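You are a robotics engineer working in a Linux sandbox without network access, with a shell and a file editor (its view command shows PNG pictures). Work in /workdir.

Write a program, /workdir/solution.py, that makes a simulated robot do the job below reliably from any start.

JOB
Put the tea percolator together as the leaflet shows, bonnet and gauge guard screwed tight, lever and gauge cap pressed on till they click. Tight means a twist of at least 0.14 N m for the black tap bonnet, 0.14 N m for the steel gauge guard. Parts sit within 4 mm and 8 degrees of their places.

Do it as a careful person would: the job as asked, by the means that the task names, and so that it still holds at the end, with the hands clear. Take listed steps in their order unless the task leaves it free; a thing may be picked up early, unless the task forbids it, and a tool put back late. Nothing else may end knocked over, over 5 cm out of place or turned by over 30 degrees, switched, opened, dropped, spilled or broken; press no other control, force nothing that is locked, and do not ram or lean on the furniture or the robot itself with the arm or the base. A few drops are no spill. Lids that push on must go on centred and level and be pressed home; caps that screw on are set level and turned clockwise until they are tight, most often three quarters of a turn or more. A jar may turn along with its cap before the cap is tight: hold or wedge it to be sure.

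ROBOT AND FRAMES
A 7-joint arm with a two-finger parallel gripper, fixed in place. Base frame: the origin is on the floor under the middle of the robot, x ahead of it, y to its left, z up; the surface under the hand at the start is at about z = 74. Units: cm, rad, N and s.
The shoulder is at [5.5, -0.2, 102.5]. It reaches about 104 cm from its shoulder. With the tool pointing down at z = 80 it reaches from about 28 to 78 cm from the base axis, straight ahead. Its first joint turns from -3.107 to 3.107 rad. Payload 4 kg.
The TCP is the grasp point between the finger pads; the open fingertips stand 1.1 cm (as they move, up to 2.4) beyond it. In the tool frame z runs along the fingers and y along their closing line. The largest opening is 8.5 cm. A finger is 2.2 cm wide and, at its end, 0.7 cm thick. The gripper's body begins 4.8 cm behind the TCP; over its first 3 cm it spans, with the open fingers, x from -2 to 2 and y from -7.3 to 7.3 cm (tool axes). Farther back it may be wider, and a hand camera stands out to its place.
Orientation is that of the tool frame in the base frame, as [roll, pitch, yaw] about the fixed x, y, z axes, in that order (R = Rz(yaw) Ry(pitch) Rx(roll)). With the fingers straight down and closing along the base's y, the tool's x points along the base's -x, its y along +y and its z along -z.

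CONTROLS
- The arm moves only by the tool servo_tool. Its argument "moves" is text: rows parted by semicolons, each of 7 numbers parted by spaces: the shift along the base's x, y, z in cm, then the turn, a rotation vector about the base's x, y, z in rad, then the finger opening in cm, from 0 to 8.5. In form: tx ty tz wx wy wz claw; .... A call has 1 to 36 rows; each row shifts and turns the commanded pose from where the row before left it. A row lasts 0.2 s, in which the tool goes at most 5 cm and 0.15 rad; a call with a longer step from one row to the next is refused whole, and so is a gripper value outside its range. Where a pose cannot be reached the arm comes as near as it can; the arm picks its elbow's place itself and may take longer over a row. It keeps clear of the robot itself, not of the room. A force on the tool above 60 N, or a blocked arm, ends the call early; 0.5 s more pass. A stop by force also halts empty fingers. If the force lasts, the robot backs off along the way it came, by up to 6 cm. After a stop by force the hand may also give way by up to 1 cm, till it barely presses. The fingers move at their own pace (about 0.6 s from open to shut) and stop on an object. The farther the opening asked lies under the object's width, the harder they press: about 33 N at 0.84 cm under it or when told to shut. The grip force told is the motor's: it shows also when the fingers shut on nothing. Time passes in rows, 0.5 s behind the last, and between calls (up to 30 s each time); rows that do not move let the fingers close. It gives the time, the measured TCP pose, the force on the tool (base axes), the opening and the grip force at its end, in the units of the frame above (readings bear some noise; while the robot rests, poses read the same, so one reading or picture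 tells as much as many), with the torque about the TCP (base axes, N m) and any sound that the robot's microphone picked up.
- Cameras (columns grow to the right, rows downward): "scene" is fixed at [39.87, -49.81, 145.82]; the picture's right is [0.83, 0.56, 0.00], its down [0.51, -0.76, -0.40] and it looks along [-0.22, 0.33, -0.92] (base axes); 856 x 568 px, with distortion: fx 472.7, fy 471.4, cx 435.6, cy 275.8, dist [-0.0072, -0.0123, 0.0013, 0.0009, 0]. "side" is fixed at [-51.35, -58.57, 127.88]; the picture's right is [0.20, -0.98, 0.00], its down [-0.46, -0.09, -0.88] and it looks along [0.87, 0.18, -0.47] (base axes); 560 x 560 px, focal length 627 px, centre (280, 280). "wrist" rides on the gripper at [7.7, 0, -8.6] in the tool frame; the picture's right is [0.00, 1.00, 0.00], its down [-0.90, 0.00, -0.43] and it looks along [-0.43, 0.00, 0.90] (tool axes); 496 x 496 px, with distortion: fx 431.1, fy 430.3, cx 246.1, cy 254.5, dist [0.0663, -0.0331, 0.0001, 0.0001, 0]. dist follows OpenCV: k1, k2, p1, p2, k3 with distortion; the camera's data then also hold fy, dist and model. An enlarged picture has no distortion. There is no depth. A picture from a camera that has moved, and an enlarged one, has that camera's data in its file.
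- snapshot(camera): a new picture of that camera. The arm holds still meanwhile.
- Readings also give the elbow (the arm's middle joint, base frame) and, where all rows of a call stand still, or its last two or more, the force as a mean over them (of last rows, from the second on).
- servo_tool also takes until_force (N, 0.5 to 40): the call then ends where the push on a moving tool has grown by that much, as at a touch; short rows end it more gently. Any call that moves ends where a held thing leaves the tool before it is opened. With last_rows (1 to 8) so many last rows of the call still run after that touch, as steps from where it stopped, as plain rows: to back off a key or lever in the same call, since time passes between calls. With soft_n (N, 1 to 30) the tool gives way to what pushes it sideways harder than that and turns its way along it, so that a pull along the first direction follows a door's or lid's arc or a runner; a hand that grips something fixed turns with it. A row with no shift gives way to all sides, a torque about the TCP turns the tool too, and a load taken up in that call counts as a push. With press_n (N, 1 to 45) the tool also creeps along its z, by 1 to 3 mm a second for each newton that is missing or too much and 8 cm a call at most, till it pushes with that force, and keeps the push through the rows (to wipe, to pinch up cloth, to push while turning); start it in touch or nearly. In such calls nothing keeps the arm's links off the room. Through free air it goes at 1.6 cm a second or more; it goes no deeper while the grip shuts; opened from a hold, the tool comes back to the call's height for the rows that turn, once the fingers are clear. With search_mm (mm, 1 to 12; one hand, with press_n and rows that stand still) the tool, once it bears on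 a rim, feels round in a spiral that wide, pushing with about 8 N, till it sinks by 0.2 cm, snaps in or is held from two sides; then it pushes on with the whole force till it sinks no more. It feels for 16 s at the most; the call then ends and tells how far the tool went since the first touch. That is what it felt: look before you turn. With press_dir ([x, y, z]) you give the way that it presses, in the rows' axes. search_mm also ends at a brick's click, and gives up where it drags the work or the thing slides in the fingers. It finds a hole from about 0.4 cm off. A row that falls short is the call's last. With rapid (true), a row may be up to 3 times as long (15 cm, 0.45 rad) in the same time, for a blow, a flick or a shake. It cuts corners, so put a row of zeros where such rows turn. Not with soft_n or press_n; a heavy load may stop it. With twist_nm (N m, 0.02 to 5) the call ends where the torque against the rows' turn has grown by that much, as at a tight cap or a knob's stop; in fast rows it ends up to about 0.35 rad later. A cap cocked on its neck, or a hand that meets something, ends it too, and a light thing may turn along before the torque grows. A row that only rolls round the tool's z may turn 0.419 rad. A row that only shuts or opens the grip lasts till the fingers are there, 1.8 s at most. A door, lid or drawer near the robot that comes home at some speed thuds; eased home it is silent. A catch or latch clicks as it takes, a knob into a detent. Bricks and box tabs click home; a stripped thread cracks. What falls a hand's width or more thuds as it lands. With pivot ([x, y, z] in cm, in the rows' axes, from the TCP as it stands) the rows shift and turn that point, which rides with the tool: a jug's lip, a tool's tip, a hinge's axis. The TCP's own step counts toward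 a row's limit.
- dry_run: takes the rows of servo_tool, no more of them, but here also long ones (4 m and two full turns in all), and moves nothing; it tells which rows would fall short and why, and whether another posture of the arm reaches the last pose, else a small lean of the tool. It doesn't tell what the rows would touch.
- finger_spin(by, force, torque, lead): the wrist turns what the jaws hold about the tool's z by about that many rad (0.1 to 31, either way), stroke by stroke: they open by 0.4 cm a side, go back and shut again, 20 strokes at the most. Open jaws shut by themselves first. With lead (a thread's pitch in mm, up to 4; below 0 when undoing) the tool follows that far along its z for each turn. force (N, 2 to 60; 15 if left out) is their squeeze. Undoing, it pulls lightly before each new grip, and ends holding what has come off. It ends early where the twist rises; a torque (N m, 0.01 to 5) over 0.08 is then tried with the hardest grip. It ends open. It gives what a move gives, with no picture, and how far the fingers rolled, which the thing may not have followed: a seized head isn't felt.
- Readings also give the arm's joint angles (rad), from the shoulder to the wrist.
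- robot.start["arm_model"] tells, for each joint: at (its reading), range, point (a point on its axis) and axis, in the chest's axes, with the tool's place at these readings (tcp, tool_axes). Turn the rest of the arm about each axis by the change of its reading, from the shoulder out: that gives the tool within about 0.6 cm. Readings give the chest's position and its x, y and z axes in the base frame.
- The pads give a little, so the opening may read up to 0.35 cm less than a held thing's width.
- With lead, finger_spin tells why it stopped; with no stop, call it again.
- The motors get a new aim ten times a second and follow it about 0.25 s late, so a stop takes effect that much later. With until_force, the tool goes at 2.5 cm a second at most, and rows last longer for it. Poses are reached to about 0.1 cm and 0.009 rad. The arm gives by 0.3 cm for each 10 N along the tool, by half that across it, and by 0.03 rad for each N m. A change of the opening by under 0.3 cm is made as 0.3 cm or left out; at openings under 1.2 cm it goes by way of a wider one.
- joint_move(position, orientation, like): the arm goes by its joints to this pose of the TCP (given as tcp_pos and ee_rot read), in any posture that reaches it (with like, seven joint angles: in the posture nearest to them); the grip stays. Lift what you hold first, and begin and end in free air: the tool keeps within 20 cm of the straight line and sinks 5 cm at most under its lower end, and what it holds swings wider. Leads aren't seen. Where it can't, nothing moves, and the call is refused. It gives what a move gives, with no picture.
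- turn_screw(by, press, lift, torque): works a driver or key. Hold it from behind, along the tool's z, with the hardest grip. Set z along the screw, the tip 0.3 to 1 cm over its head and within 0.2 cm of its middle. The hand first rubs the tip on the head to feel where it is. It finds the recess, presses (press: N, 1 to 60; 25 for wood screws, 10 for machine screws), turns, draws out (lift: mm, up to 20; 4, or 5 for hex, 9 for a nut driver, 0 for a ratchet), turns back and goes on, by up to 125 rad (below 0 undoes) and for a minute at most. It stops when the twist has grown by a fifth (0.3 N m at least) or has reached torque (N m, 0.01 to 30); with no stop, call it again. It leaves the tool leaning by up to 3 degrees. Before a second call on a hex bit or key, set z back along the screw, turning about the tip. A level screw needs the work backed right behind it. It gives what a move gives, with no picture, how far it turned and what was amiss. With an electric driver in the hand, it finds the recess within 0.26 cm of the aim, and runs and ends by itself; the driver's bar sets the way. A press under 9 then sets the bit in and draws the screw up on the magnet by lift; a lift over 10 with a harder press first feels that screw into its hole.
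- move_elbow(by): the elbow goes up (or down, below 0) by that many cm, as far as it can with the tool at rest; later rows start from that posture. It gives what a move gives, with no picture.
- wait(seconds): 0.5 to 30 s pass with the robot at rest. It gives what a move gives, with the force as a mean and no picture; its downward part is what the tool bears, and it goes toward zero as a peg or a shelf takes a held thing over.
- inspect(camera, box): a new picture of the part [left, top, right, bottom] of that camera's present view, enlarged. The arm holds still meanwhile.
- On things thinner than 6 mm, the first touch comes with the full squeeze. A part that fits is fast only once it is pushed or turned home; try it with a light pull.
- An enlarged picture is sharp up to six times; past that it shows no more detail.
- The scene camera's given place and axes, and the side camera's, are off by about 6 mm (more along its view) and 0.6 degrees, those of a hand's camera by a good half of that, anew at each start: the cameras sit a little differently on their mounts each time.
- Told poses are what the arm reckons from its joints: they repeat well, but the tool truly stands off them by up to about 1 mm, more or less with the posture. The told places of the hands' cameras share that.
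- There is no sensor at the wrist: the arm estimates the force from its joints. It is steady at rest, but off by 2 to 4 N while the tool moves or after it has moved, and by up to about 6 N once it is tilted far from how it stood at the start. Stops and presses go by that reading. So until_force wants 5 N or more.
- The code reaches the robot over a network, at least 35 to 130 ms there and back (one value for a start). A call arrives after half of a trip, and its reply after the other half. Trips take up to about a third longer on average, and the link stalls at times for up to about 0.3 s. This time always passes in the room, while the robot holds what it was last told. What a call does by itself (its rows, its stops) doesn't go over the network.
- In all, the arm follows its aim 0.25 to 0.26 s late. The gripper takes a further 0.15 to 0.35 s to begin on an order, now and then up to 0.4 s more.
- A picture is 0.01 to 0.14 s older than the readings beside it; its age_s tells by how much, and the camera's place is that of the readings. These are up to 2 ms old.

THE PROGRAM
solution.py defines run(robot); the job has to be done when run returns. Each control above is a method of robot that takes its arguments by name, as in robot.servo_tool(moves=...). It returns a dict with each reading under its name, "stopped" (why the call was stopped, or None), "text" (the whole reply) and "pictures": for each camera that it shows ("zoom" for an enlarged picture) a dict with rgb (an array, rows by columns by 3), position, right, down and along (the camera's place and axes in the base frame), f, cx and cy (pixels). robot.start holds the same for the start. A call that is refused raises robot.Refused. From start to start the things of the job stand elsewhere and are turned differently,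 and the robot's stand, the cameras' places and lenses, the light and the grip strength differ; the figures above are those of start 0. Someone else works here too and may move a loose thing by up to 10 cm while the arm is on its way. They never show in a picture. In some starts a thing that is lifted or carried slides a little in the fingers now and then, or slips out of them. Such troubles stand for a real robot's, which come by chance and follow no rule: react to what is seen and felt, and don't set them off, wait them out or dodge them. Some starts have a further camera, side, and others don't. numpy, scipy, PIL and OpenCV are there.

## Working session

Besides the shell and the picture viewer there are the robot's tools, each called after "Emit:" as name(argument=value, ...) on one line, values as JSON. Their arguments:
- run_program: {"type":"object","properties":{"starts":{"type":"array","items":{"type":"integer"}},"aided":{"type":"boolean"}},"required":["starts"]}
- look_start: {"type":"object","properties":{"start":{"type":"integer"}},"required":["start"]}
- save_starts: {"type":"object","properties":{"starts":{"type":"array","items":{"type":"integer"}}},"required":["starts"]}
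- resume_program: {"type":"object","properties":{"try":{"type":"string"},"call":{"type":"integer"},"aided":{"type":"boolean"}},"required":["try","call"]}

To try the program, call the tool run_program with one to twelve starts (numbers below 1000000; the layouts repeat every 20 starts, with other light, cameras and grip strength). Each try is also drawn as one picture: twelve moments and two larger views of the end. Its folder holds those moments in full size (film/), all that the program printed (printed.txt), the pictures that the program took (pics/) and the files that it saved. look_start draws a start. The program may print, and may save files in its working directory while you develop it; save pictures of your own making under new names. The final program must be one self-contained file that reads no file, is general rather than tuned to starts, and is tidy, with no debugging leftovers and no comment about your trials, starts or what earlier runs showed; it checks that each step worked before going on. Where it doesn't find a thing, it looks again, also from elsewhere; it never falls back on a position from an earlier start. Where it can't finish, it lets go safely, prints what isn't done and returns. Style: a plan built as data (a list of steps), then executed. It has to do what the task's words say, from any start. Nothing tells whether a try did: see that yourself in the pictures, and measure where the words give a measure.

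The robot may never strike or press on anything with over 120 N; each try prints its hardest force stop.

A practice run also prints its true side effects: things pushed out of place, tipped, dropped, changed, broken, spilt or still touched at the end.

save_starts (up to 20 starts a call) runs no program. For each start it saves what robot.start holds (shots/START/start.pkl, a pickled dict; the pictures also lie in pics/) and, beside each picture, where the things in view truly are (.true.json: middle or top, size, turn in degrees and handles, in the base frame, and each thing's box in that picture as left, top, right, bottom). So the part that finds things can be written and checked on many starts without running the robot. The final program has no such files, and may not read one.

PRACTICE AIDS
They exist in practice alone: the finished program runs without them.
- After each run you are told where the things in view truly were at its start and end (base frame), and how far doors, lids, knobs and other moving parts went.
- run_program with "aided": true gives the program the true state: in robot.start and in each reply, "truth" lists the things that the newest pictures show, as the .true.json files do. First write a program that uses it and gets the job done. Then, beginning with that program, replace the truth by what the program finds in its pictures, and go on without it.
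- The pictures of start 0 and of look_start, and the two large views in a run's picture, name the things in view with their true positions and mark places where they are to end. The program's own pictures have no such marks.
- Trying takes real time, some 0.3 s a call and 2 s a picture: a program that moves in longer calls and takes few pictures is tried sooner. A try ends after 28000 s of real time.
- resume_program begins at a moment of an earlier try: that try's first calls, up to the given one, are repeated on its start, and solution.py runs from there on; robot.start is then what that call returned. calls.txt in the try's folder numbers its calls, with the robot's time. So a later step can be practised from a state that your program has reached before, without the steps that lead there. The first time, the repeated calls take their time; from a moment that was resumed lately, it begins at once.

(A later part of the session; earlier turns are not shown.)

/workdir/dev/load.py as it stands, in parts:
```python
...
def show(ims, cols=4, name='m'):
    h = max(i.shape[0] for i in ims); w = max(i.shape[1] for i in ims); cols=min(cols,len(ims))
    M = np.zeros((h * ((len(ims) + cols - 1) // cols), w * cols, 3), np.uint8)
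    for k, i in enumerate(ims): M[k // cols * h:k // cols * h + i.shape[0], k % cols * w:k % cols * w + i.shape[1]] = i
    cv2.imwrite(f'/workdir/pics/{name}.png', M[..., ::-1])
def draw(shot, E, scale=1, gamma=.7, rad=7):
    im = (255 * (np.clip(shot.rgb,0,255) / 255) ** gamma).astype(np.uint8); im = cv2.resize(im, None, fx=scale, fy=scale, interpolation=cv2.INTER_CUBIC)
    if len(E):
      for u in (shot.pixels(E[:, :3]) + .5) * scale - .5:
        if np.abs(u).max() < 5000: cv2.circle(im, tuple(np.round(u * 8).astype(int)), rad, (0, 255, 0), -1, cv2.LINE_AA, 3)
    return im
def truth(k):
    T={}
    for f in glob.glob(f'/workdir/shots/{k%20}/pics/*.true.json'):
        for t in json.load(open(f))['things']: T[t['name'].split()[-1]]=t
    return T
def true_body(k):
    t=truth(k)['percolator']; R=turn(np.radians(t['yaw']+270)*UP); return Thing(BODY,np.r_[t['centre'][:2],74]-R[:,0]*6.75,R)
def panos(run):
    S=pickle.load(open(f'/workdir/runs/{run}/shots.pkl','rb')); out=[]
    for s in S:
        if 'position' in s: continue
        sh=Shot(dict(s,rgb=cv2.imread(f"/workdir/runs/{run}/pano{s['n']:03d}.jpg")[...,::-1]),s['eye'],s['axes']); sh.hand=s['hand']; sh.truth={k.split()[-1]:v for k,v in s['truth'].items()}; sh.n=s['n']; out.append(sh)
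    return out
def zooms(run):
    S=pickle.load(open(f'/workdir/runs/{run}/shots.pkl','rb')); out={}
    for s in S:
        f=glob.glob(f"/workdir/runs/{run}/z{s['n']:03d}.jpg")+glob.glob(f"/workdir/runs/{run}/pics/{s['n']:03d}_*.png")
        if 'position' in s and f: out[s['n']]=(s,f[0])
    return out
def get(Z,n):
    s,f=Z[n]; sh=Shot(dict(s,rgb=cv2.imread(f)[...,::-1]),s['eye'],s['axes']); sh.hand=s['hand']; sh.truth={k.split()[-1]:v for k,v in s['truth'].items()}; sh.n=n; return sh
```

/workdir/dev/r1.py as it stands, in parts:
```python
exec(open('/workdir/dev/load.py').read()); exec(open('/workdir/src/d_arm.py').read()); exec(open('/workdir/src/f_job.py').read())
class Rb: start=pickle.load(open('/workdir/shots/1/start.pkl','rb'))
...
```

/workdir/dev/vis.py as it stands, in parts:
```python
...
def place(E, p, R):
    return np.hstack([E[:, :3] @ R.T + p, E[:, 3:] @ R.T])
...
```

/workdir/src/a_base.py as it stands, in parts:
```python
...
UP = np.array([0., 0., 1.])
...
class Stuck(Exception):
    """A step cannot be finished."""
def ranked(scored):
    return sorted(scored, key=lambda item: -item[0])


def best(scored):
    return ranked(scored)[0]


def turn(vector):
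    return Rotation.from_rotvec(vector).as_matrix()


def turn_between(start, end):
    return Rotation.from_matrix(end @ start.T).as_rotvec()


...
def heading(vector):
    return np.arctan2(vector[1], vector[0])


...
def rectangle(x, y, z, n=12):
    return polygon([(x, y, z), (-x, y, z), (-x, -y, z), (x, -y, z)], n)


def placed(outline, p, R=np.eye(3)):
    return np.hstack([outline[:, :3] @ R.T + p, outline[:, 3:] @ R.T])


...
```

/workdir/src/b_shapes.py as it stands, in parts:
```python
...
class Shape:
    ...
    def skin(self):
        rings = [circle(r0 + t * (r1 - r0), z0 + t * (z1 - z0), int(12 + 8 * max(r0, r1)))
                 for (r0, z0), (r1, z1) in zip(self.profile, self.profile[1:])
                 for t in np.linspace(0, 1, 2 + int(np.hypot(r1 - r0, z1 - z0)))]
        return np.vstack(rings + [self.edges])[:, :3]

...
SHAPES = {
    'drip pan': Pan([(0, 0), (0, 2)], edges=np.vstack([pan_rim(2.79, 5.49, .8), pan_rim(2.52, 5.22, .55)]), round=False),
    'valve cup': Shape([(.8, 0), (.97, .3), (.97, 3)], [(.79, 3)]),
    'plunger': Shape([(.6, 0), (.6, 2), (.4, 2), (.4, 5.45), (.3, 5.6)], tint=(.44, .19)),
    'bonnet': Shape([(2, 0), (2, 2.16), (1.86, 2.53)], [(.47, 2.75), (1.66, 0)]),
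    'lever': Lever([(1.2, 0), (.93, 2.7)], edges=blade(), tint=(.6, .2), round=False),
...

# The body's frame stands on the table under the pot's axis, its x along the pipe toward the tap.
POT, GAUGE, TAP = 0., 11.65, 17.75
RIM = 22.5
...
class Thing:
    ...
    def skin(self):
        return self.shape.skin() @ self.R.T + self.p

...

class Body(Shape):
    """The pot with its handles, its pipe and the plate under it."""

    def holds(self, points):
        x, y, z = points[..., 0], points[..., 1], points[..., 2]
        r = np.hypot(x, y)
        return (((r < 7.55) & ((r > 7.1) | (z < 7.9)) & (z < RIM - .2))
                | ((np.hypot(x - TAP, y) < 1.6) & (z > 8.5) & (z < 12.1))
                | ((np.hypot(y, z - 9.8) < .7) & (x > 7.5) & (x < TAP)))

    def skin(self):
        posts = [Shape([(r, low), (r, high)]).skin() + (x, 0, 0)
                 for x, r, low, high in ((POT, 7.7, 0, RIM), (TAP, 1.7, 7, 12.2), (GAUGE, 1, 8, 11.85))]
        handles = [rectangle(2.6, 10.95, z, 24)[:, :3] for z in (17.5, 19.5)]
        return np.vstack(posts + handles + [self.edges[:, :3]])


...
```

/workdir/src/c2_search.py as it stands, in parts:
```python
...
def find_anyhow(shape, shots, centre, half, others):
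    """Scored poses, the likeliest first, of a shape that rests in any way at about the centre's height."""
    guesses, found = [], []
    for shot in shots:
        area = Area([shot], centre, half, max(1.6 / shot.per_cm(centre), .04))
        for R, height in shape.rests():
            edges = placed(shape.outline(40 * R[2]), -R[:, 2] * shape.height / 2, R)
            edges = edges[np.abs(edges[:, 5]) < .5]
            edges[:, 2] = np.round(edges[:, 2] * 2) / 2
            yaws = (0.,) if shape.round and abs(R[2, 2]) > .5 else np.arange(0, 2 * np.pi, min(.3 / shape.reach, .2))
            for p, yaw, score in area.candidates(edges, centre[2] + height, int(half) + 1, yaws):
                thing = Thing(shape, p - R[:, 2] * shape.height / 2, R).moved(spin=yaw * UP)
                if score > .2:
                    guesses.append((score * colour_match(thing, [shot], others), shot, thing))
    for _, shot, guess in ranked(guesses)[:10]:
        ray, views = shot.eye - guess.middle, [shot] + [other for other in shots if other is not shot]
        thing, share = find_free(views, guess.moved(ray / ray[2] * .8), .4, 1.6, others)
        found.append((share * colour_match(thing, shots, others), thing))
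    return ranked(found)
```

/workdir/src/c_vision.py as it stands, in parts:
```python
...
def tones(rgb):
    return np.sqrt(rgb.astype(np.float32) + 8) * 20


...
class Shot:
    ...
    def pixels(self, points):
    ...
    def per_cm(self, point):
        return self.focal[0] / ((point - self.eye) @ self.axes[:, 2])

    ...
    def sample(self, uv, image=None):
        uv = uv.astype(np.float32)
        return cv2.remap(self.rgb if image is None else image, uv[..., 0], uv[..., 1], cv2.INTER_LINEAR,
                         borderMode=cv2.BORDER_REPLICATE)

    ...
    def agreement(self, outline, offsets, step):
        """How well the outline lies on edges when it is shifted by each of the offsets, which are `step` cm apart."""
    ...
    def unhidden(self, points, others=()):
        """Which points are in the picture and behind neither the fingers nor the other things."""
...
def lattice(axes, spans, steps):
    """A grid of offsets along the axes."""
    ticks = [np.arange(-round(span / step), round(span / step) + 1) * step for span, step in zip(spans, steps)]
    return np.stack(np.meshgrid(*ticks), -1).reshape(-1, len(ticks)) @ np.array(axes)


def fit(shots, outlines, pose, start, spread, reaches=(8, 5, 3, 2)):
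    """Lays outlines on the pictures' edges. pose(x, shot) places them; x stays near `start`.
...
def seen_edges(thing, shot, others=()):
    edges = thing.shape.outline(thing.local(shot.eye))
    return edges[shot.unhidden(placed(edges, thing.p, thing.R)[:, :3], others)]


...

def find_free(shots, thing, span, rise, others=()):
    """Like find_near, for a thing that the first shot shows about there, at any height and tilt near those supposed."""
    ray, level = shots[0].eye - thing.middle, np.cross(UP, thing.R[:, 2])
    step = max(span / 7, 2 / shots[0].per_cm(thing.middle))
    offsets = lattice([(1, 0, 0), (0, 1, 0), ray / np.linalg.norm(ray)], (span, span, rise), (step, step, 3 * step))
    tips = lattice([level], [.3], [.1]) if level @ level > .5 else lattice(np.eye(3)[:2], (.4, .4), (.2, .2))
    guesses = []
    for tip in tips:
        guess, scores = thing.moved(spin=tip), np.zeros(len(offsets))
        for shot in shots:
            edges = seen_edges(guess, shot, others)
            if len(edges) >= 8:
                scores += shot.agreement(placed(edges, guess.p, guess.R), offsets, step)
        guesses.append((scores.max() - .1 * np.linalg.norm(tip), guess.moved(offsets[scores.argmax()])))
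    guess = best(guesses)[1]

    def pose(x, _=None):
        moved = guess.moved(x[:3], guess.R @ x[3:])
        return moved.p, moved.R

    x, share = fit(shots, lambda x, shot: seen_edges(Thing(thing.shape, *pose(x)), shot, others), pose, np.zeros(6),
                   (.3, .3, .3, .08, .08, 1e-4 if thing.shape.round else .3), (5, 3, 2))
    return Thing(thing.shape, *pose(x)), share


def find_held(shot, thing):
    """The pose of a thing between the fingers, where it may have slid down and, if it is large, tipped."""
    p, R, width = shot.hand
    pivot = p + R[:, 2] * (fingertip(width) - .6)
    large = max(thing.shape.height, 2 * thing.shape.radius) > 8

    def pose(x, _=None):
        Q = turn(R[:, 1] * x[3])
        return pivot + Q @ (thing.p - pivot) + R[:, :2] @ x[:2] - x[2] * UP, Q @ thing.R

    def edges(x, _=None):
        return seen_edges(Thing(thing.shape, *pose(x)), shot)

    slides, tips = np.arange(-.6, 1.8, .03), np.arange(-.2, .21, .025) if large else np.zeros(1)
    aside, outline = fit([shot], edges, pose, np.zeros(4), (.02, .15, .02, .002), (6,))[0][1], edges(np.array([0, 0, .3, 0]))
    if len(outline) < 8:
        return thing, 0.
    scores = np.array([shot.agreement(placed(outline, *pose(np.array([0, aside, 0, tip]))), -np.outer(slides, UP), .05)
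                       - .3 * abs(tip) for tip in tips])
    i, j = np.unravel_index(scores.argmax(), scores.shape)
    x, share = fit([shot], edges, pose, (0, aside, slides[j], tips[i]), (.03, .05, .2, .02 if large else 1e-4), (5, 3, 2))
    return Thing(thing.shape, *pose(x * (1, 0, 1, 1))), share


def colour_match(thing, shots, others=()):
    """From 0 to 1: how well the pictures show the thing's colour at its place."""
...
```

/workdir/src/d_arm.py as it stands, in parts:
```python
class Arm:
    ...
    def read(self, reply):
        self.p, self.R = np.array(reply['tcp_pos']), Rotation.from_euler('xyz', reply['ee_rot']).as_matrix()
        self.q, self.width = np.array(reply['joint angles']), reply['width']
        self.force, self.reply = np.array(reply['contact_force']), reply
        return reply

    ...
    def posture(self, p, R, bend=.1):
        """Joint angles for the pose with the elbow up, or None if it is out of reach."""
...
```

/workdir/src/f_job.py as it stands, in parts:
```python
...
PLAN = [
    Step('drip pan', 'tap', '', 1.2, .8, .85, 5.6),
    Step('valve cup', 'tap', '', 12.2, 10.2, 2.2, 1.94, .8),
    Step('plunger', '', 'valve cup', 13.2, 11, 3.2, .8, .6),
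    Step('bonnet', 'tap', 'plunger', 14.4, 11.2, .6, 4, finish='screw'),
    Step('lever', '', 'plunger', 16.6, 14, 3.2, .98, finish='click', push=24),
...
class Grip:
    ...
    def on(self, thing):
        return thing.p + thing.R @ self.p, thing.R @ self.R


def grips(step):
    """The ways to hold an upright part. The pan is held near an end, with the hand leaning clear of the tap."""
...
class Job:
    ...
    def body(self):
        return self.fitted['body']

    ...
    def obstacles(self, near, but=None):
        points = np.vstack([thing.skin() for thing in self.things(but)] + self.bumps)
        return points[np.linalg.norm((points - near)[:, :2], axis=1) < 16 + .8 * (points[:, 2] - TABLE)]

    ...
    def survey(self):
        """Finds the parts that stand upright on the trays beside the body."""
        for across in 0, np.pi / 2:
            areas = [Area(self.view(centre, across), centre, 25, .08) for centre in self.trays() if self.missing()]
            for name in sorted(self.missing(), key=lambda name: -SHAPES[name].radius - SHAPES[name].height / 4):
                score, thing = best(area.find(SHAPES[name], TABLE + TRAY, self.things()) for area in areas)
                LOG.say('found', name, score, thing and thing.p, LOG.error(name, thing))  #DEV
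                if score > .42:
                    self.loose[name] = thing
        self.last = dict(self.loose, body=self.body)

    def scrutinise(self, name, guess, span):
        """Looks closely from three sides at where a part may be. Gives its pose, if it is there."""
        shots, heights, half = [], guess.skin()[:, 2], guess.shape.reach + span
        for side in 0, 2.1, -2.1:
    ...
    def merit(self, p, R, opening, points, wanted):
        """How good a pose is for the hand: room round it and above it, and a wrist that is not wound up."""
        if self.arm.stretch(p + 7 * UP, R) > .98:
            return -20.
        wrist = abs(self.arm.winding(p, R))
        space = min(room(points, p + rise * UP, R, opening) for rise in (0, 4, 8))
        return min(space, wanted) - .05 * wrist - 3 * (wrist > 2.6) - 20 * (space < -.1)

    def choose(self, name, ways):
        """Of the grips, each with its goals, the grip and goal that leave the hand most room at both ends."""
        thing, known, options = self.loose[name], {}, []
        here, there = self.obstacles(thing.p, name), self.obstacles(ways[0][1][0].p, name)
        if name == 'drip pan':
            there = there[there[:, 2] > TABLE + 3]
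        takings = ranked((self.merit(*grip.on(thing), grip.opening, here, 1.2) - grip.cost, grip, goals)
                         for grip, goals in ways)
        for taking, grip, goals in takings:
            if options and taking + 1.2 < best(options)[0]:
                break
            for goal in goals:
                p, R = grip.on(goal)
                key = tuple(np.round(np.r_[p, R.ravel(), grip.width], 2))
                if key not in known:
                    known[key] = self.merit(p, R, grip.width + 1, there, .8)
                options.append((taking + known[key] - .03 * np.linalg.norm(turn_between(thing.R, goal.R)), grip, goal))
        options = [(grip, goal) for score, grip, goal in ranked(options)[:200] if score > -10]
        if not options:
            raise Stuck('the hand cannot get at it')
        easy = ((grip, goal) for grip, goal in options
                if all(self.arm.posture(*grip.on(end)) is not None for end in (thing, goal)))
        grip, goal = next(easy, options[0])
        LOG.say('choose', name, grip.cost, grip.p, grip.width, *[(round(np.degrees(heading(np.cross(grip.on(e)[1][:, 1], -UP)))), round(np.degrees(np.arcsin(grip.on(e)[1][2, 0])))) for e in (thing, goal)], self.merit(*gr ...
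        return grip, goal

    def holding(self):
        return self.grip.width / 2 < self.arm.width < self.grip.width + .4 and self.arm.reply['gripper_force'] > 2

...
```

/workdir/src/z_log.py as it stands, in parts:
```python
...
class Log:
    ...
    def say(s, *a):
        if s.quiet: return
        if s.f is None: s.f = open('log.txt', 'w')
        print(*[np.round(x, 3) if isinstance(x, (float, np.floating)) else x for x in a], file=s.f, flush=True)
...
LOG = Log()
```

```bash
cd /workdir; python3 - <<'EOF'
s=open('src/f_job.py').read()
a=s.index("    def choose("); b=s.index("    def holding(")
s=s[:a]+'''    def choose(self, name, ways):
        """Of the grips, each with its goals, the grip and goal that leave the hand most room at both ends."""
        thing, known, chosen = self.loose[name], {}, (-10., None, None)
        here, there = self.obstacles(thing.p, name), self.obstacles(ways[0][1][0].p, name)

        def placing(grip, goal):
            p, R = grip.on(goal)
            key = tuple(np.round(np.r_[p, R.ravel(), grip.width], 2))
            if key not in known:
                known[key] = self.merit(p, R, grip.width + 1, there, .8)
            return known[key] - .03 * np.linalg.norm(turn_between(thing.R, goal.R))

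        takings = [(self.merit(*grip.on(thing), grip.opening, here, 1.2) - grip.cost, grip, goals) for grip, goals in ways]
        for taking, grip, goals in ranked(takings):
            if taking + .8 > chosen[0] and self.arm.posture(*grip.on(thing)) is not None:
                for score, goal in ranked((taking + placing(grip, goal), goal) for goal in goals)[:8]:
                    if score > chosen[0] and self.arm.posture(*grip.on(goal)) is not None:
                        chosen = score, grip, goal
        _, grip, goal = chosen
        if not grip:
            raise Stuck('the hand cannot get at it')
        LOG.say('choose', name, grip.cost, grip.p, grip.width, *[(round(np.degrees(heading(np.cross(grip.on(e)[1][:, 1], -UP)))), round(np.degrees(np.arcsin(grip.on(e)[1][2, 0])))) for e in (thing, goal)], self.merit(*grip.on(thing), grip.opening, here, 1.2), self.merit(*grip.on(goal), grip.width + 1, there, .8))  #DEV
        return grip, goal

'''+s[b:]
def rep(a,b,cnt=1):
    global s
    assert s.count(a)==cnt,(a,s.count(a))
    s=s.replace(a,b)
rep('''        self.last = dict(self.loose, body=self.body)
''','''        self.last = dict(self.loose, body=self.body)
        if 'plunger' in self.loose and 'tube' in self.loose:
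            a, b = self.loose['plunger'].p, self.loose['tube'].p
            self.bumps += list(placed(BLOCK, (a + b) / 2, turn(heading(b - a) * UP))[:, :3])
''')
open('src/f_job.py','w').write(s)
s=open('src/b_shapes.py').read()
rep('''
# The body's frame stands''','''BLOCK = np.vstack([rectangle(5.1, y, 1.8, 16) for y in (.6, 1.8)])      # the top of the block for plunger and tube

# The body's frame stands''')
open('src/b_shapes.py','w').write(s)
EOF
cat > dev/r2.py <<'EOF'
exec(open('/workdir/dev/load.py').read()); exec(open('/workdir/src/f_job.py').read())
k=int(sys.argv[1])
class Rb: start=pickle.load(open(f'/workdir/shots/{k}/start.pkl','rb'))
job=Job(Rb); arm=job.arm; T=truth(k); job.fitted['body']=true_body(k)
for s in PLAN:
    t=T.get(s.part.split()[-1])
    if t: job.loose[s.part]=Thing(SHAPES[s.part],np.r_[t['centre'][:2],74.4],turn(np.radians(t['yaw']+270)*UP))
if 'plunger' in job.loose and 'tube' in job.loose:
    a, b = job.loose['plunger'].p, job.loose['tube'].p
    job.bumps += list(placed(BLOCK, (a + b) / 2, turn(heading(b - a) * UP))[:, :3])
out=''; t0=time.time()
for i,step in enumerate(PLAN):
    if step.part not in job.loose: out+=' %s?'%step.part[-4:]; continue
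    name,thing=step.part,job.loose[step.part]; seat=job.body.p+job.body.R@((TAP,GAUGE,POT)[(i>4)+(i>8)],0,step.seat)
    turns=[turn(y*UP)@thing.R for y in np.radians(range(0,360,15))] if thing.shape.round else [turn(np.pi*UP*(job.body.R[:,0]@thing.R[:,0]<0))@job.body.R]
    try:
        g,goal=job.choose(name,[(g,[Thing(thing.shape,seat,R) for R in turns]) for g in grips(step)])
        m=job.merit(*g.on(thing),g.opening,job.obstacles(thing.p,name),1.2),job.merit(*g.on(goal),g.width+1,job.obstacles(seat,name),.8)
        lean=round(np.degrees(np.arccos(min(1,-g.R[2,2]))))
        if lean or min(m)<.55: out+=' %s %d %.1f/%.1f;'%(name[-4:],lean,*m)
    except Stuck as e: out+=' %s STUCK;'%name; goal=Thing(thing.shape,seat)
    del job.loose[name]; job.fitted[name]=goal
print(k,out,round(time.time()-t0))
EOF
nproc; seq 0 19 | OMP_NUM_THREADS=1 xargs -P 6 -n1 python3 dev/r2.py | sort -n
```

```text
2
0   pan 10 1.1/0.7;  cup 0 1.2/0.3; seal 0 1.2/0.2; tube 0 1.2/0.3; 132
1   pan 10 0.2/0.7;  cup 0 1.2/0.3; seal 0 1.2/0.2; tube 0 1.2/0.3; 154
2   pan 10 1.1/0.7;  cup 0 1.2/0.3; nnet 10 1.2/0.8; ever 24 1.1/0.7; seal 17 1.2/0.3; tube 0 1.2/0.3; sket 10 1.2/0.8; 108
3   pan 10 1.1/0.7;  cup 0 1.2/0.3; ever 10 1.2/0.7; seal 17 1.2/0.3; tube 0 1.2/0.4; 120
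4   pan 10 1.1/0.7;  cup 10 1.2/0.3; nnet 10 1.2/0.8; ever 32 1.1/0.7; seal 24 1.2/0.3; tube 0 1.2/0.3; 105
5   pan 14 0.9/0.7;  cup 0 1.2/0.3; seal 0 1.2/0.2; tube 0 1.2/0.3; over? 133
6   pan 14 0.9/0.7;  cup 0 1.2/0.3; seal 0 1.2/0.2; tube 0 1.2/0.3; 151
7   pan 10 1.1/0.7;  cup 0 1.2/0.3; seal 10 1.2/0.3; tube 0 1.2/0.4; 128
8   pan 10 1.1/0.7;  cup 0 1.2/0.2; seal 10 1.2/0.3; tube 0 1.2/0.3; 135
9   pan 10 1.1/0.7;  cup 0 1.2/0.3; seal 0 1.2/0.2; tube 0 1.2/0.3; 131
10   pan 10 1.1/0.7;  cup 0 1.2/0.3; seal 0 1.2/0.2; tube 0 1.2/0.3; 144
11   pan 10 1.1/0.7;  cup 0 1.2/0.3; seal 0 1.2/0.3; tube 0 1.2/0.4; 140
12   pan 14 0.9/0.7;  cup 0 1.2/0.3; seal 0 1.2/0.2; tube 0 1.2/0.3; 134
13   pan 10 1.1/0.7;  cup 0 1.2/0.3; seal 10 1.2/0.3; tube 0 1.2/0.3; 119
14   pan 10 1.1/0.7;  cup 0 1.2/0.3; seal 0 1.2/0.2; tube 0 1.2/0.3; 135
15   pan 10 1.1/0.7;  cup 0 1.2/0.3; seal 0 1.2/0.2; tube 0 1.2/0.3; 127
16   pan 10 1.1/0.7;  cup 0 1.2/0.3; seal 10 1.2/0.3; tube 0 1.2/0.4; 114
17   pan 10 1.1/0.7;  cup 0 1.2/0.3; seal 0 1.2/0.2; tube 0 1.2/0.3; 112
18   pan 10 1.1/0.7;  cup 0 1.2/0.3; seal 0 1.2/0.2; tube 0 1.2/0.3; 54
19   pan 10 0.4/0.7;  cup 0 1.2/0.3; seal 0 1.2/0.2; tube 0 1.2/0.3; 55
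```

```bash
cd /workdir; grep -h -m1 '^CASE' runs/037_start66/log.txt | cut -c1-500; grep -h -E '^(BEFORE|AFTER)' runs/037_start66/log.txt; ls runs/037_start66/pano* | xargs -n1 basename | tr '\n' ' '; python3 - <<'EOF'
s=open('src/c_vision.py').read()
a=s.index('def find_free('); b=s.index('def find_held(')
s=s[:a]+'''def find_free(shots, thing, span, rise, others=()):
    """Like find_near, for a thing that the first shot shows about there, at any height near the one supposed.

    A lying thing may be propped up at one end, and the shots may disagree a little about its place.
    """
    ray, level = shots[0].eye - thing.middle, np.cross(UP, thing.R[:, 2])
    step = max(span / 7, 2 / shots[0].per_cm(thing.middle))
    offsets = lattice([(1, 0, 0), (0, 1, 0), ray / np.linalg.norm(ray)], (span, span, rise), (step, step, 3 * step))
    guesses = []
    for tip in lattice([level], [.36 * (level @ level > .5)], [.12]):
        guess, scores = thing.moved(spin=tip), np.zeros(len(offsets))
        for shot in shots:
            edges = seen_edges(guess, shot, others)
            if len(edges) >= 8:
                scores += shot.agreement(placed(edges, guess.p, guess.R), offsets, 1.5 * step) / len(shots)
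        guesses.append((scores.max() * (1 - np.linalg.norm(tip) / 2), guess.moved(offsets[scores.argmax()])))
    guess = best(guesses)[1]

    def pose(x, shot):
        moved = guess.moved(x[:3] + shot.axes[:, :2] @ x[6:].reshape(-1, 2)[shots.index(shot)], guess.R @ x[3:6])
        return moved.p, moved.R

    spread = [.3, .3, .3, .05, .05, 1e-4 if thing.shape.round else .3] + [.03] * 2 * len(shots)
    reaches = [reach for reach in (12, 8, 5, 3, 2) if reach < max(6, shots[0].per_cm(guess.middle) / 4)]
    x, share = fit(shots, lambda x, shot: seen_edges(Thing(thing.shape, *pose(x, shot)), shot, others), pose,
                   np.zeros(len(spread)), spread, reaches)
    return guess.moved(x[:3], guess.R @ x[3:6]), share


'''+s[b:]
open('src/c_vision.py','w').write(s)
s=open('src/c2_search.py').read()
a=s.index('    for _, shot, guess in ranked(guesses)[:10]:')
s=s[:a]+'''    for _, shot, guess in ranked(guesses)[:10]:
        ray, views = shot.eye - guess.middle, [shot] + [other for other in shots if other is not shot]
        thing, share = find_free(views, guess.moved(ray / ray[2] * .8), .4, 1.6, others)
        found.append((share * colour_match(thing, shots, others), thing))
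    if found:
        for thing in best(found)[1].reversals():
            thing, share = find_free(shots, thing, .5, .5, others)
            found.append((share * colour_match(thing, shots, others), thing))
    return ranked(found)
'''
open('src/c2_search.py','w').write(s)
s=open('src/b_shapes.py').read()
s=s.replace('''

class Body(Shape):''','''
    def reversals(self):
        """The poses that look much like this one: end for end and, unless it is round, rolled."""
        rolls = [self.moved(spin=roll * self.R[:, 2]) for roll in np.arange(1 if self.shape.round else 4) * np.pi / 4]
        axis = UP if abs(self.R[2, 2]) < .5 else self.R[:, 0]
        return rolls + [thing.moved(spin=np.pi * axis) for thing in rolls]


class Body(Shape):''')
open('src/b_shapes.py','w').write(s)
EOF
cat > dev/k1.py <<'EOF'
exec(open('/workdir/dev/load.py').read())
def cases(runs):
    for run in runs:
        Z=zooms(run)
        for l in open(f'/workdir/runs/{run}/log.txt'):
            if l.startswith('CASE'):
                name,ns,t=l[5:].split(' | ',2); yield run,name,[get(Z,int(n)) for n in ns.split()],eval(t)
def crop(shot,E,size=200):
    im=draw(shot,E,rad=12); return cv2.resize(im,(size,size),interpolation=cv2.INTER_AREA)
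if __name__=='__main__':
    ims=[]; rng=np.random.default_rng(1)
    for run,name,S,t in cases(sys.argv[2:]):
        sh=SHAPES[name]; c=np.array(t['centre']); t0=time.time()
        if c[2]>82: continue
        F=find_anyhow(sh,S,np.r_[c[:2],t['foot_top_z'][0]]+rng.uniform(-.6,.6,3),sh.reach+1.5,[])
        s,th=F[0] if F else (0,None)
        rival=[round(a,2) for a,b in F if b.R[:,2]@th.R[:,2]<.8][:1]
        print(run[-2:],name[-6:],'true',t['tilt'],'got %.2f'%s,th and round(np.degrees(th.tilt)),th and np.round(th.middle-c,2),'rival',rival,'%.0fs'%(time.time()-t0),flush=True)
        if th: ims.append(crop(S[0],placed(seen_edges(th,S[0]),th.p,th.R)))
    show(ims,8,sys.argv[1])
EOF
export OMP_NUM_THREADS=1; (timeout 560 python3 dev/k1.py ka 037_start61 037_start64 037_start66 > /tmp/ka.txt 2>&1 & timeout 560 python3 dev/k1.py kb 037_start65 037_start67 037_start68 > /tmp/kb.txt 2>&1; wait); cat /tmp/ka.txt /tmp/kb.txt | sed 's/np.float64//g; s/  */ /g'
```

```text
CASE valve cup | 244 248 252 | {'name': 'white valve cup', 'centre': [40.7, -29.1, 75.3], 'size': [1.9, 1.9, 3.0], 'yaw': 49.0, 'tilt': 90, 'foot_top_z': [74.1, 76.5], 'n': 252}
BEFORE 57
AFTER 210
pano022.jpg pano027.jpg pano032.jpg pano037.jpg pano063.jpg pano068.jpg pano215.jpg pano220.jpg pano225.jpg pano230.jpg pano235.jpg pano240.jpg 61 lunger true 94 got 0.51 92 [ 0.04 0.01 -0.09] rival [0.35] 22s
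61 bonnet true 180 got 0.87 180 [0.06 0.01 0.23] rival [0.54] 18s
61 lever true 89 got 0.71 89 [-0.04 -0.05 -0.14] rival [0.41] 56s
61 seal true 90 got 0.68 90 [-0.01 -0.03 0.1 ] rival [0.68] 13s
61 cap true 180 got 0.86 180 [ 0.03 -0.07 0.16] rival [0.37] 15s
61 stem true 0 got 0.56 0 [-0.01 0.01 0.08] rival [0.37] 50s
64 ve cup true 90 got 0.75 90 [-0.01 -0.08 0.16] rival [0.53] 13s
64 lunger true 94 got 0.47 91 [-0.06 -0.04 -0.17] rival [0.38] 21s
64 bonnet true 90 got 0.67 90 [ 0.1 -0.09 0.19] rival [0.41] 28s
64 cap true 96 got 0.72 97 [-0.08 -0.07 0.19] rival [0.33] 25s
64 stem true 0 got 0.76 0 [-0.05 0.02 0.14] rival [0.5] 44s
66 ve cup true 90 got 0.65 89 [0.01 0. 0.04] rival [0.53] 14s
66 lunger true 94 got 0.55 93 [-0.01 0.03 -0.3 ] rival [0.42] 21s
66 bonnet true 0 got 0.80 0 [-0.01 0.01 -0.09] rival [0.44] 17s
66 lever true 92 got 0.67 92 [-0.02 0. -0.02] rival [0.49] 54s
66 seal true 90 got 0.71 90 [-0.02 0. 0.03] rival [0.67] 12s
66 guard true 93 got 0.61 93 [-0.08 0.08 -0.15] rival [0.43] 42s
66 tube true 90 got 0.70 90 [-0.06 -0.04 -0.03] rival [0.7] 21s
66 cap true 96 got 0.77 97 [-0.08 0.04 0.05] rival [0.41] 15s
66 stem true 101 got 0.65 100 [-0.02 -0.03 -0.12] rival [0.42] 54s
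65 ve cup true 90 got 0.52 90 [0.08 0.06 0.22] rival [0.5] 17s
65 lunger true 94 got 0.60 93 [0.12 0.01 0.02] rival [0.41] 22s
65 lever true 92 got 0.67 93 [ 0.13 -0.1 0.01] rival [0.48] 57s
65 seal true 90 got 0.72 90 [ 0.12 -0.05 0.05] rival [0.69] 18s
65 guard true 93 got 0.68 93 [0.13 0.02 0.07] rival [0.48] 42s
65 tube true 90 got 0.67 89 [0.11 0.02 0.05] rival [0.66] 24s
67 ve cup true 0 got 0.90 0 [-0.1 -0.13 0.1 ] rival [0.71] 12s
67 lunger true 94 got 0.57 93 [-0.05 -0.09 -0. ] rival [0.44] 25s
67 bonnet true 90 got 0.37 91 [-0.36 -0.18 0.87] rival [0.36] 26s
67 lever true 89 got 0.62 89 [-0.09 -0.13 -0.1 ] rival [0.4] 56s
67 seal true 90 got 0.70 90 [ 0.05 -0.05 -0.02] rival [0.7] 12s
67 guard true 93 got 0.73 94 [-0.05 -0.07 0.1 ] rival [0.47] 44s
67 tube true 90 got 0.71 90 [-0.07 -0.11 -0.07] rival [0.66] 20s
67 cap true 96 got 0.74 97 [ 0.07 -0.15 0.1 ] rival [0.3] 19s
67 stem true 0 got 0.76 0 [-0.07 -0.08 -0.01] rival [0.32] 47s
68 ve cup true 90 got 0.77 90 [ 0.04 -0.04 0.14] rival [0.57] 13s
68 lunger true 94 got 0.58 92 [ 0.05 0. -0.04] rival [0.43] 14s
68 bonnet true 0 got 0.86 0 [-0. -0.03 -0.01] rival [0.57] 16s
68 lever true 92 got 0.69 93 [ 0.05 -0.03 0.04] rival [0.44] 53s
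68 seal true 90 got 0.72 89 [0.04 0.03 0.04] rival [0.71] 12s
```

```bash
cd /workdir; python3 - <<'EOF'
import cv2,numpy as np,os
a=[cv2.imread(f'pics/{n}.png') for n in ('ka','kb') if os.path.exists(f'pics/{n}.png')]
print(len(a)); cv2.imwrite('pics/t.jpg',np.vstack(a))
EOF
```

```text
1
```

View /workdir/pics/t.jpg

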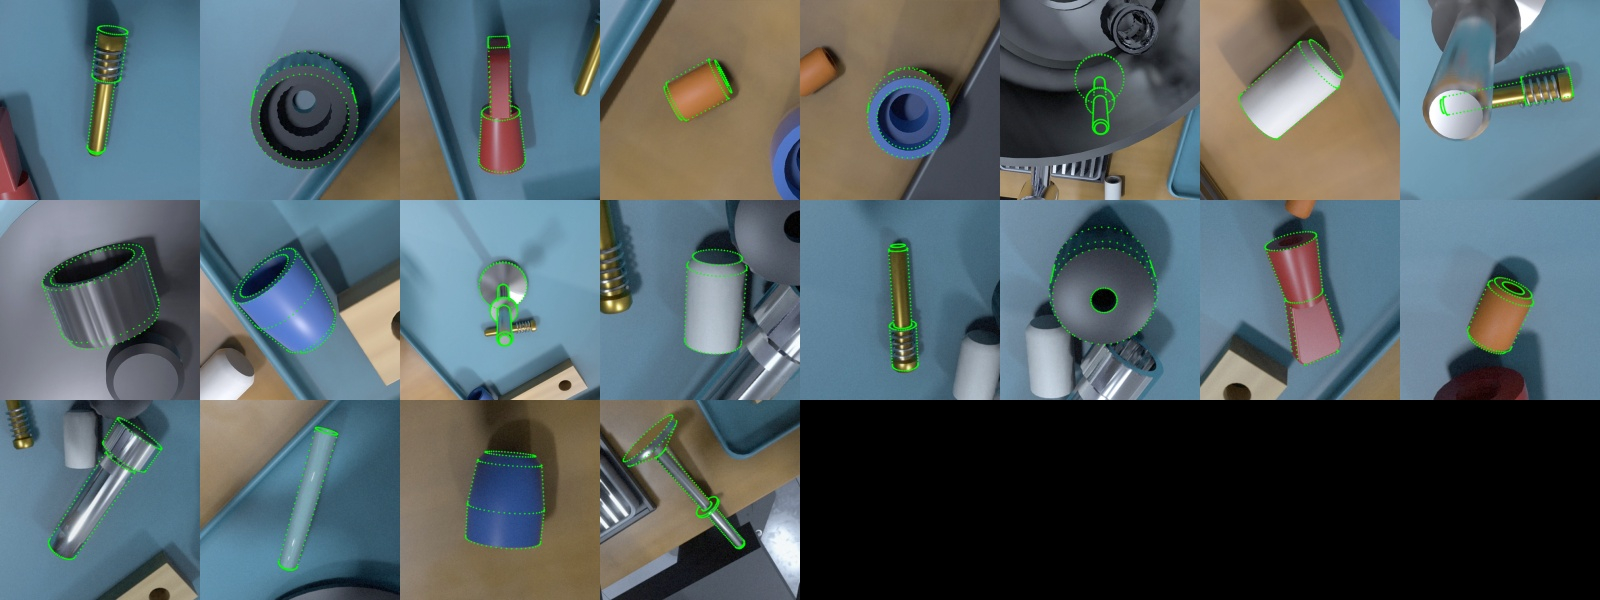

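```bash
cd /workdir; cat > dev/k2.py <<'EOF'
exec(open('/workdir/dev/load.py').read())
def changes(thing, shots):
    points = thing.shape.skin() * (.7, .7, 1) @ thing.R.T + thing.p
    points = points[::len(points) // 120 + 1]
    out=[]
    for shot in shots:
        a, b = (tones(v.sample(v.pixels(points)[None])[0]) for v in (shot, shot.before))
        d=np.linalg.norm(a - b, axis=1)[shot.unhidden(points)]
        out.append(round(float(np.median(d))) if len(d)>8 else -1)
    return out
for run in sys.argv[1:]:
    P=panos(run); B,A=P[:6],P[6:12]; T=A[-1].truth
    for a,b in zip(A,B): a.before=b
    print(run,'eye shifts',[round(float(np.linalg.norm(a.eye-b.eye)),2) for a,b in zip(A,B)])
    for name in ('valve cup','tube','bonnet','guard'):
        t=T[name.split()[-1]]; c=np.array(t[0])
        if c[2]<73: c=None
        for k in 0,2,4:
            mid=(A[k].eye+A[k+1].eye)/2; mid[2]=74.4
            near=c is not None and np.abs(c-mid)[:2].max()<19
            if not near and k!=4: continue
            t0=time.time(); F=find_anyhow(SHAPES[name],A[k:k+2],mid,20,[]); seen=[]; out=''
            for s,th in F:
                if s>.3 and all(np.linalg.norm(th.middle-q)>1.5 for q in seen):
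                    seen.append(th.middle); out+=' %s%.2f %s'%('*' if c is not None and np.linalg.norm((th.middle-c)[:2])<1.5 else '',s,changes(th,A[k:k+2]))
            print(' ',name[-5:],k,'here' if near else 'none',out[:130],'%.0fs'%(time.time()-t0),flush=True)
EOF
export OMP_NUM_THREADS=1; (timeout 550 python3 dev/k2.py 037_start66 037_start68 > /tmp/ka.txt 2>&1 & timeout 550 python3 dev/k2.py 037_start65 037_start67 > /tmp/kb.txt 2>&1; wait); cat /tmp/ka.txt /tmp/kb.txt | sed 's/np.float64//g'
```

```text
037_start66 eye shifts [0.23, 0.18, 0.28, 0.24, 0.19, 0.1]
  e cup 2 here  *0.65 [110, 106] 0.47 [49, 53] 0.40 [57, 77] 0.38 [35, 122] 8s
  e cup 4 none  0.55 [9, 7] 0.53 [29, 8] 0.52 [15, 6] 0.50 [12, 6] 0.48 [4, 9] 0.47 [17, 15] 0.45 [14, 19] 0.43 [15, 19] 0.41 [8, 6] 9s
  tube 0 here  *0.78 [28, 46] 0.40 [10, 9] 10s
  tube 4 none  0.60 [19, 7] 0.59 [10, 5] 0.57 [20, 7] 0.53 [12, 6] 0.52 [11, 6] 0.52 [14, 6] 0.49 [21, 6] 0.42 [8, 5] 11s
  onnet 2 here  *0.78 [82, 106] 0.47 [-1, 50] 0.45 [63, 63] 0.32 [46, 92] 11s
  onnet 4 none  0.60 [18, 40] 0.60 [26, 25] 0.60 [25, 6] 0.52 [22, 7] 0.48 [24, 8] 0.48 [18, 7] 0.45 [15, 7] 0.41 [19, 6] 0.39 [14, 17] 13s
  guard 2 here  *0.60 [63, 62] 0.45 [83, 113] 0.44 [43, 89] 0.40 [75, 129] 0.38 [109, 121] 0.32 [17, 12] 0.31 [117, 26] 22s
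  guard 4 none  0.55 [8, 5] 0.54 [16, 17] 0.52 [8, 6] 0.50 [25, 8] 0.48 [14, 6] 0.41 [15, 6] 0.35 [15, 5] 0.34 [17, 7] 23s
037_start68 eye shifts [0.33, 0.24, 0.27, 0.22, 0.35, 0.43]
  e cup 2 here  *0.77 [142, 163] 0.61 [110, 82] 0.53 [10, 11] 0.51 [50, 87] 0.50 [8, 17] 0.46 [12, 15] 8s
  e cup 4 none  0.70 [21, 10] 0.60 [12, 14] 0.58 [16, 13] 0.56 [17, 10] 0.52 [18, 20] 0.49 [19, 4] 0.39 [9, 15] 8s
  tube 4 here  0.68 [23, 8] 0.61 [25, 7] 0.56 [15, 6] 0.54 [7, 6] 0.52 [10, 13] 0.43 [9, 6] 0.37 [5, 34] 12s
  onnet 2 here  *0.92 [87, 100] 0.44 [92, 100] 12s
  onnet 4 none  0.69 [36, 9] 0.60 [10, 14] 0.58 [5, 4] 0.58 [18, 12] 0.50 [12, 12] 0.48 [21, 10] 0.40 [8, 7] 0.32 [5, 7] 0.31 [8, 18] 12s
  guard 2 here  0.45 [94, 112] 0.39 [67, 112] 0.34 [143, 157] 0.32 [60, 67] 19s
  guard 4 here  0.67 [18, 12] *0.63 [96, 110] 0.59 [6, 10] 0.57 [10, 5] 0.45 [7, 11] 0.34 [5, 8] 23s
037_start65 eye shifts [0.14, 0.25, 0.21, 0.14, 0.37, 0.33]
  e cup 4 here  0.59 [19, 24] 0.52 [58, 101] 0.49 [22, 7] 0.47 [8, 12] 0.45 [7, 6] 0.42 [10, 18] 0.41 [8, 6] 0.38 [6, 15] 0.36 [5, 21] 8s
  tube 2 here  *0.74 [25, 33] 0.48 [94, 101] 0.48 [135, 150] 0.45 [129, 154] 0.30 [98, 122] 11s
  tube 4 here  0.67 [18, 12] 0.60 [12, 10] 0.54 [20, 14] 0.52 [10, 18] 0.52 [15, 13] 0.51 [8, 7] 0.48 [88, 100] 0.42 [7, 9] 0.34 [7, 35] 11s
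  onnet 4 here  0.55 [7, 8] 0.55 [20, 20] 0.54 [26, 36] 0.50 [35, 13] *0.49 [71, 59] 0.47 [21, 29] 0.46 [26, 26] 0.45 [5, 9] 12s
  guard 2 here  *0.59 [75, 130] 0.34 [9, 9] 22s
  guard 4 here  *0.74 [87, 110] 0.57 [20, 8] 0.53 [11, 8] 0.39 [15, 18] 0.38 [31, 12] 0.37 [7, 18] 0.37 [29, 75] 21s
037_start67 eye shifts [0.31, 0.21, 0.19, 0.14, 0.16, 0.22]
  e cup 2 here  *0.81 [120, 94] 0.72 [115, 117] 0.65 [49, 98] 0.61 [62, 45] 8s
  e cup 4 none  0.58 [20, 13] 0.56 [12, 10] 0.56 [21, 8] 0.52 [12, 7] 0.52 [19, 12] 0.46 [13, 9] 0.44 [9, 12] 0.43 [20, 14] 8s
  tube 2 here  *0.70 [29, 50] 0.63 [99, 50] 0.45 [47, 73] 0.44 [142, 108] 0.38 [17, 22] 0.30 [41, 45] 11s
  tube 4 none  0.65 [17, 11] 0.63 [22, 11] 0.59 [17, 12] 0.59 [2, 14] 0.58 [8, 9] 0.54 [15, 8] 0.42 [7, 8] 12s
  onnet 2 here  *0.55 [86, 69] 0.48 [129, 108] *0.47 [93, 71] 0.46 [49, 50] 0.41 [12, 4] 0.36 [47, 72] 14s
  onnet 4 none  0.63 [15, 12] 0.59 [16, 13] 0.56 [16, 15] 0.47 [8, 10] 0.46 [11, 8] 0.35 [8, 7] 13s
  guard 2 here  *0.60 [95, 72] 0.50 [70, 109] 0.47 [103, 72] 0.40 [94, 56] 0.38 [137, 92] 0.37 [155, 98] 22s
  guard 4 none  0.65 [10, 11] 0.59 [18, 10] 0.53 [16, 11] 0.50 [9, 10] 0.46 [6, 12] 0.43 [20, 14] 0.30 [6, 16] 0.30 [14, 13] 23s
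```

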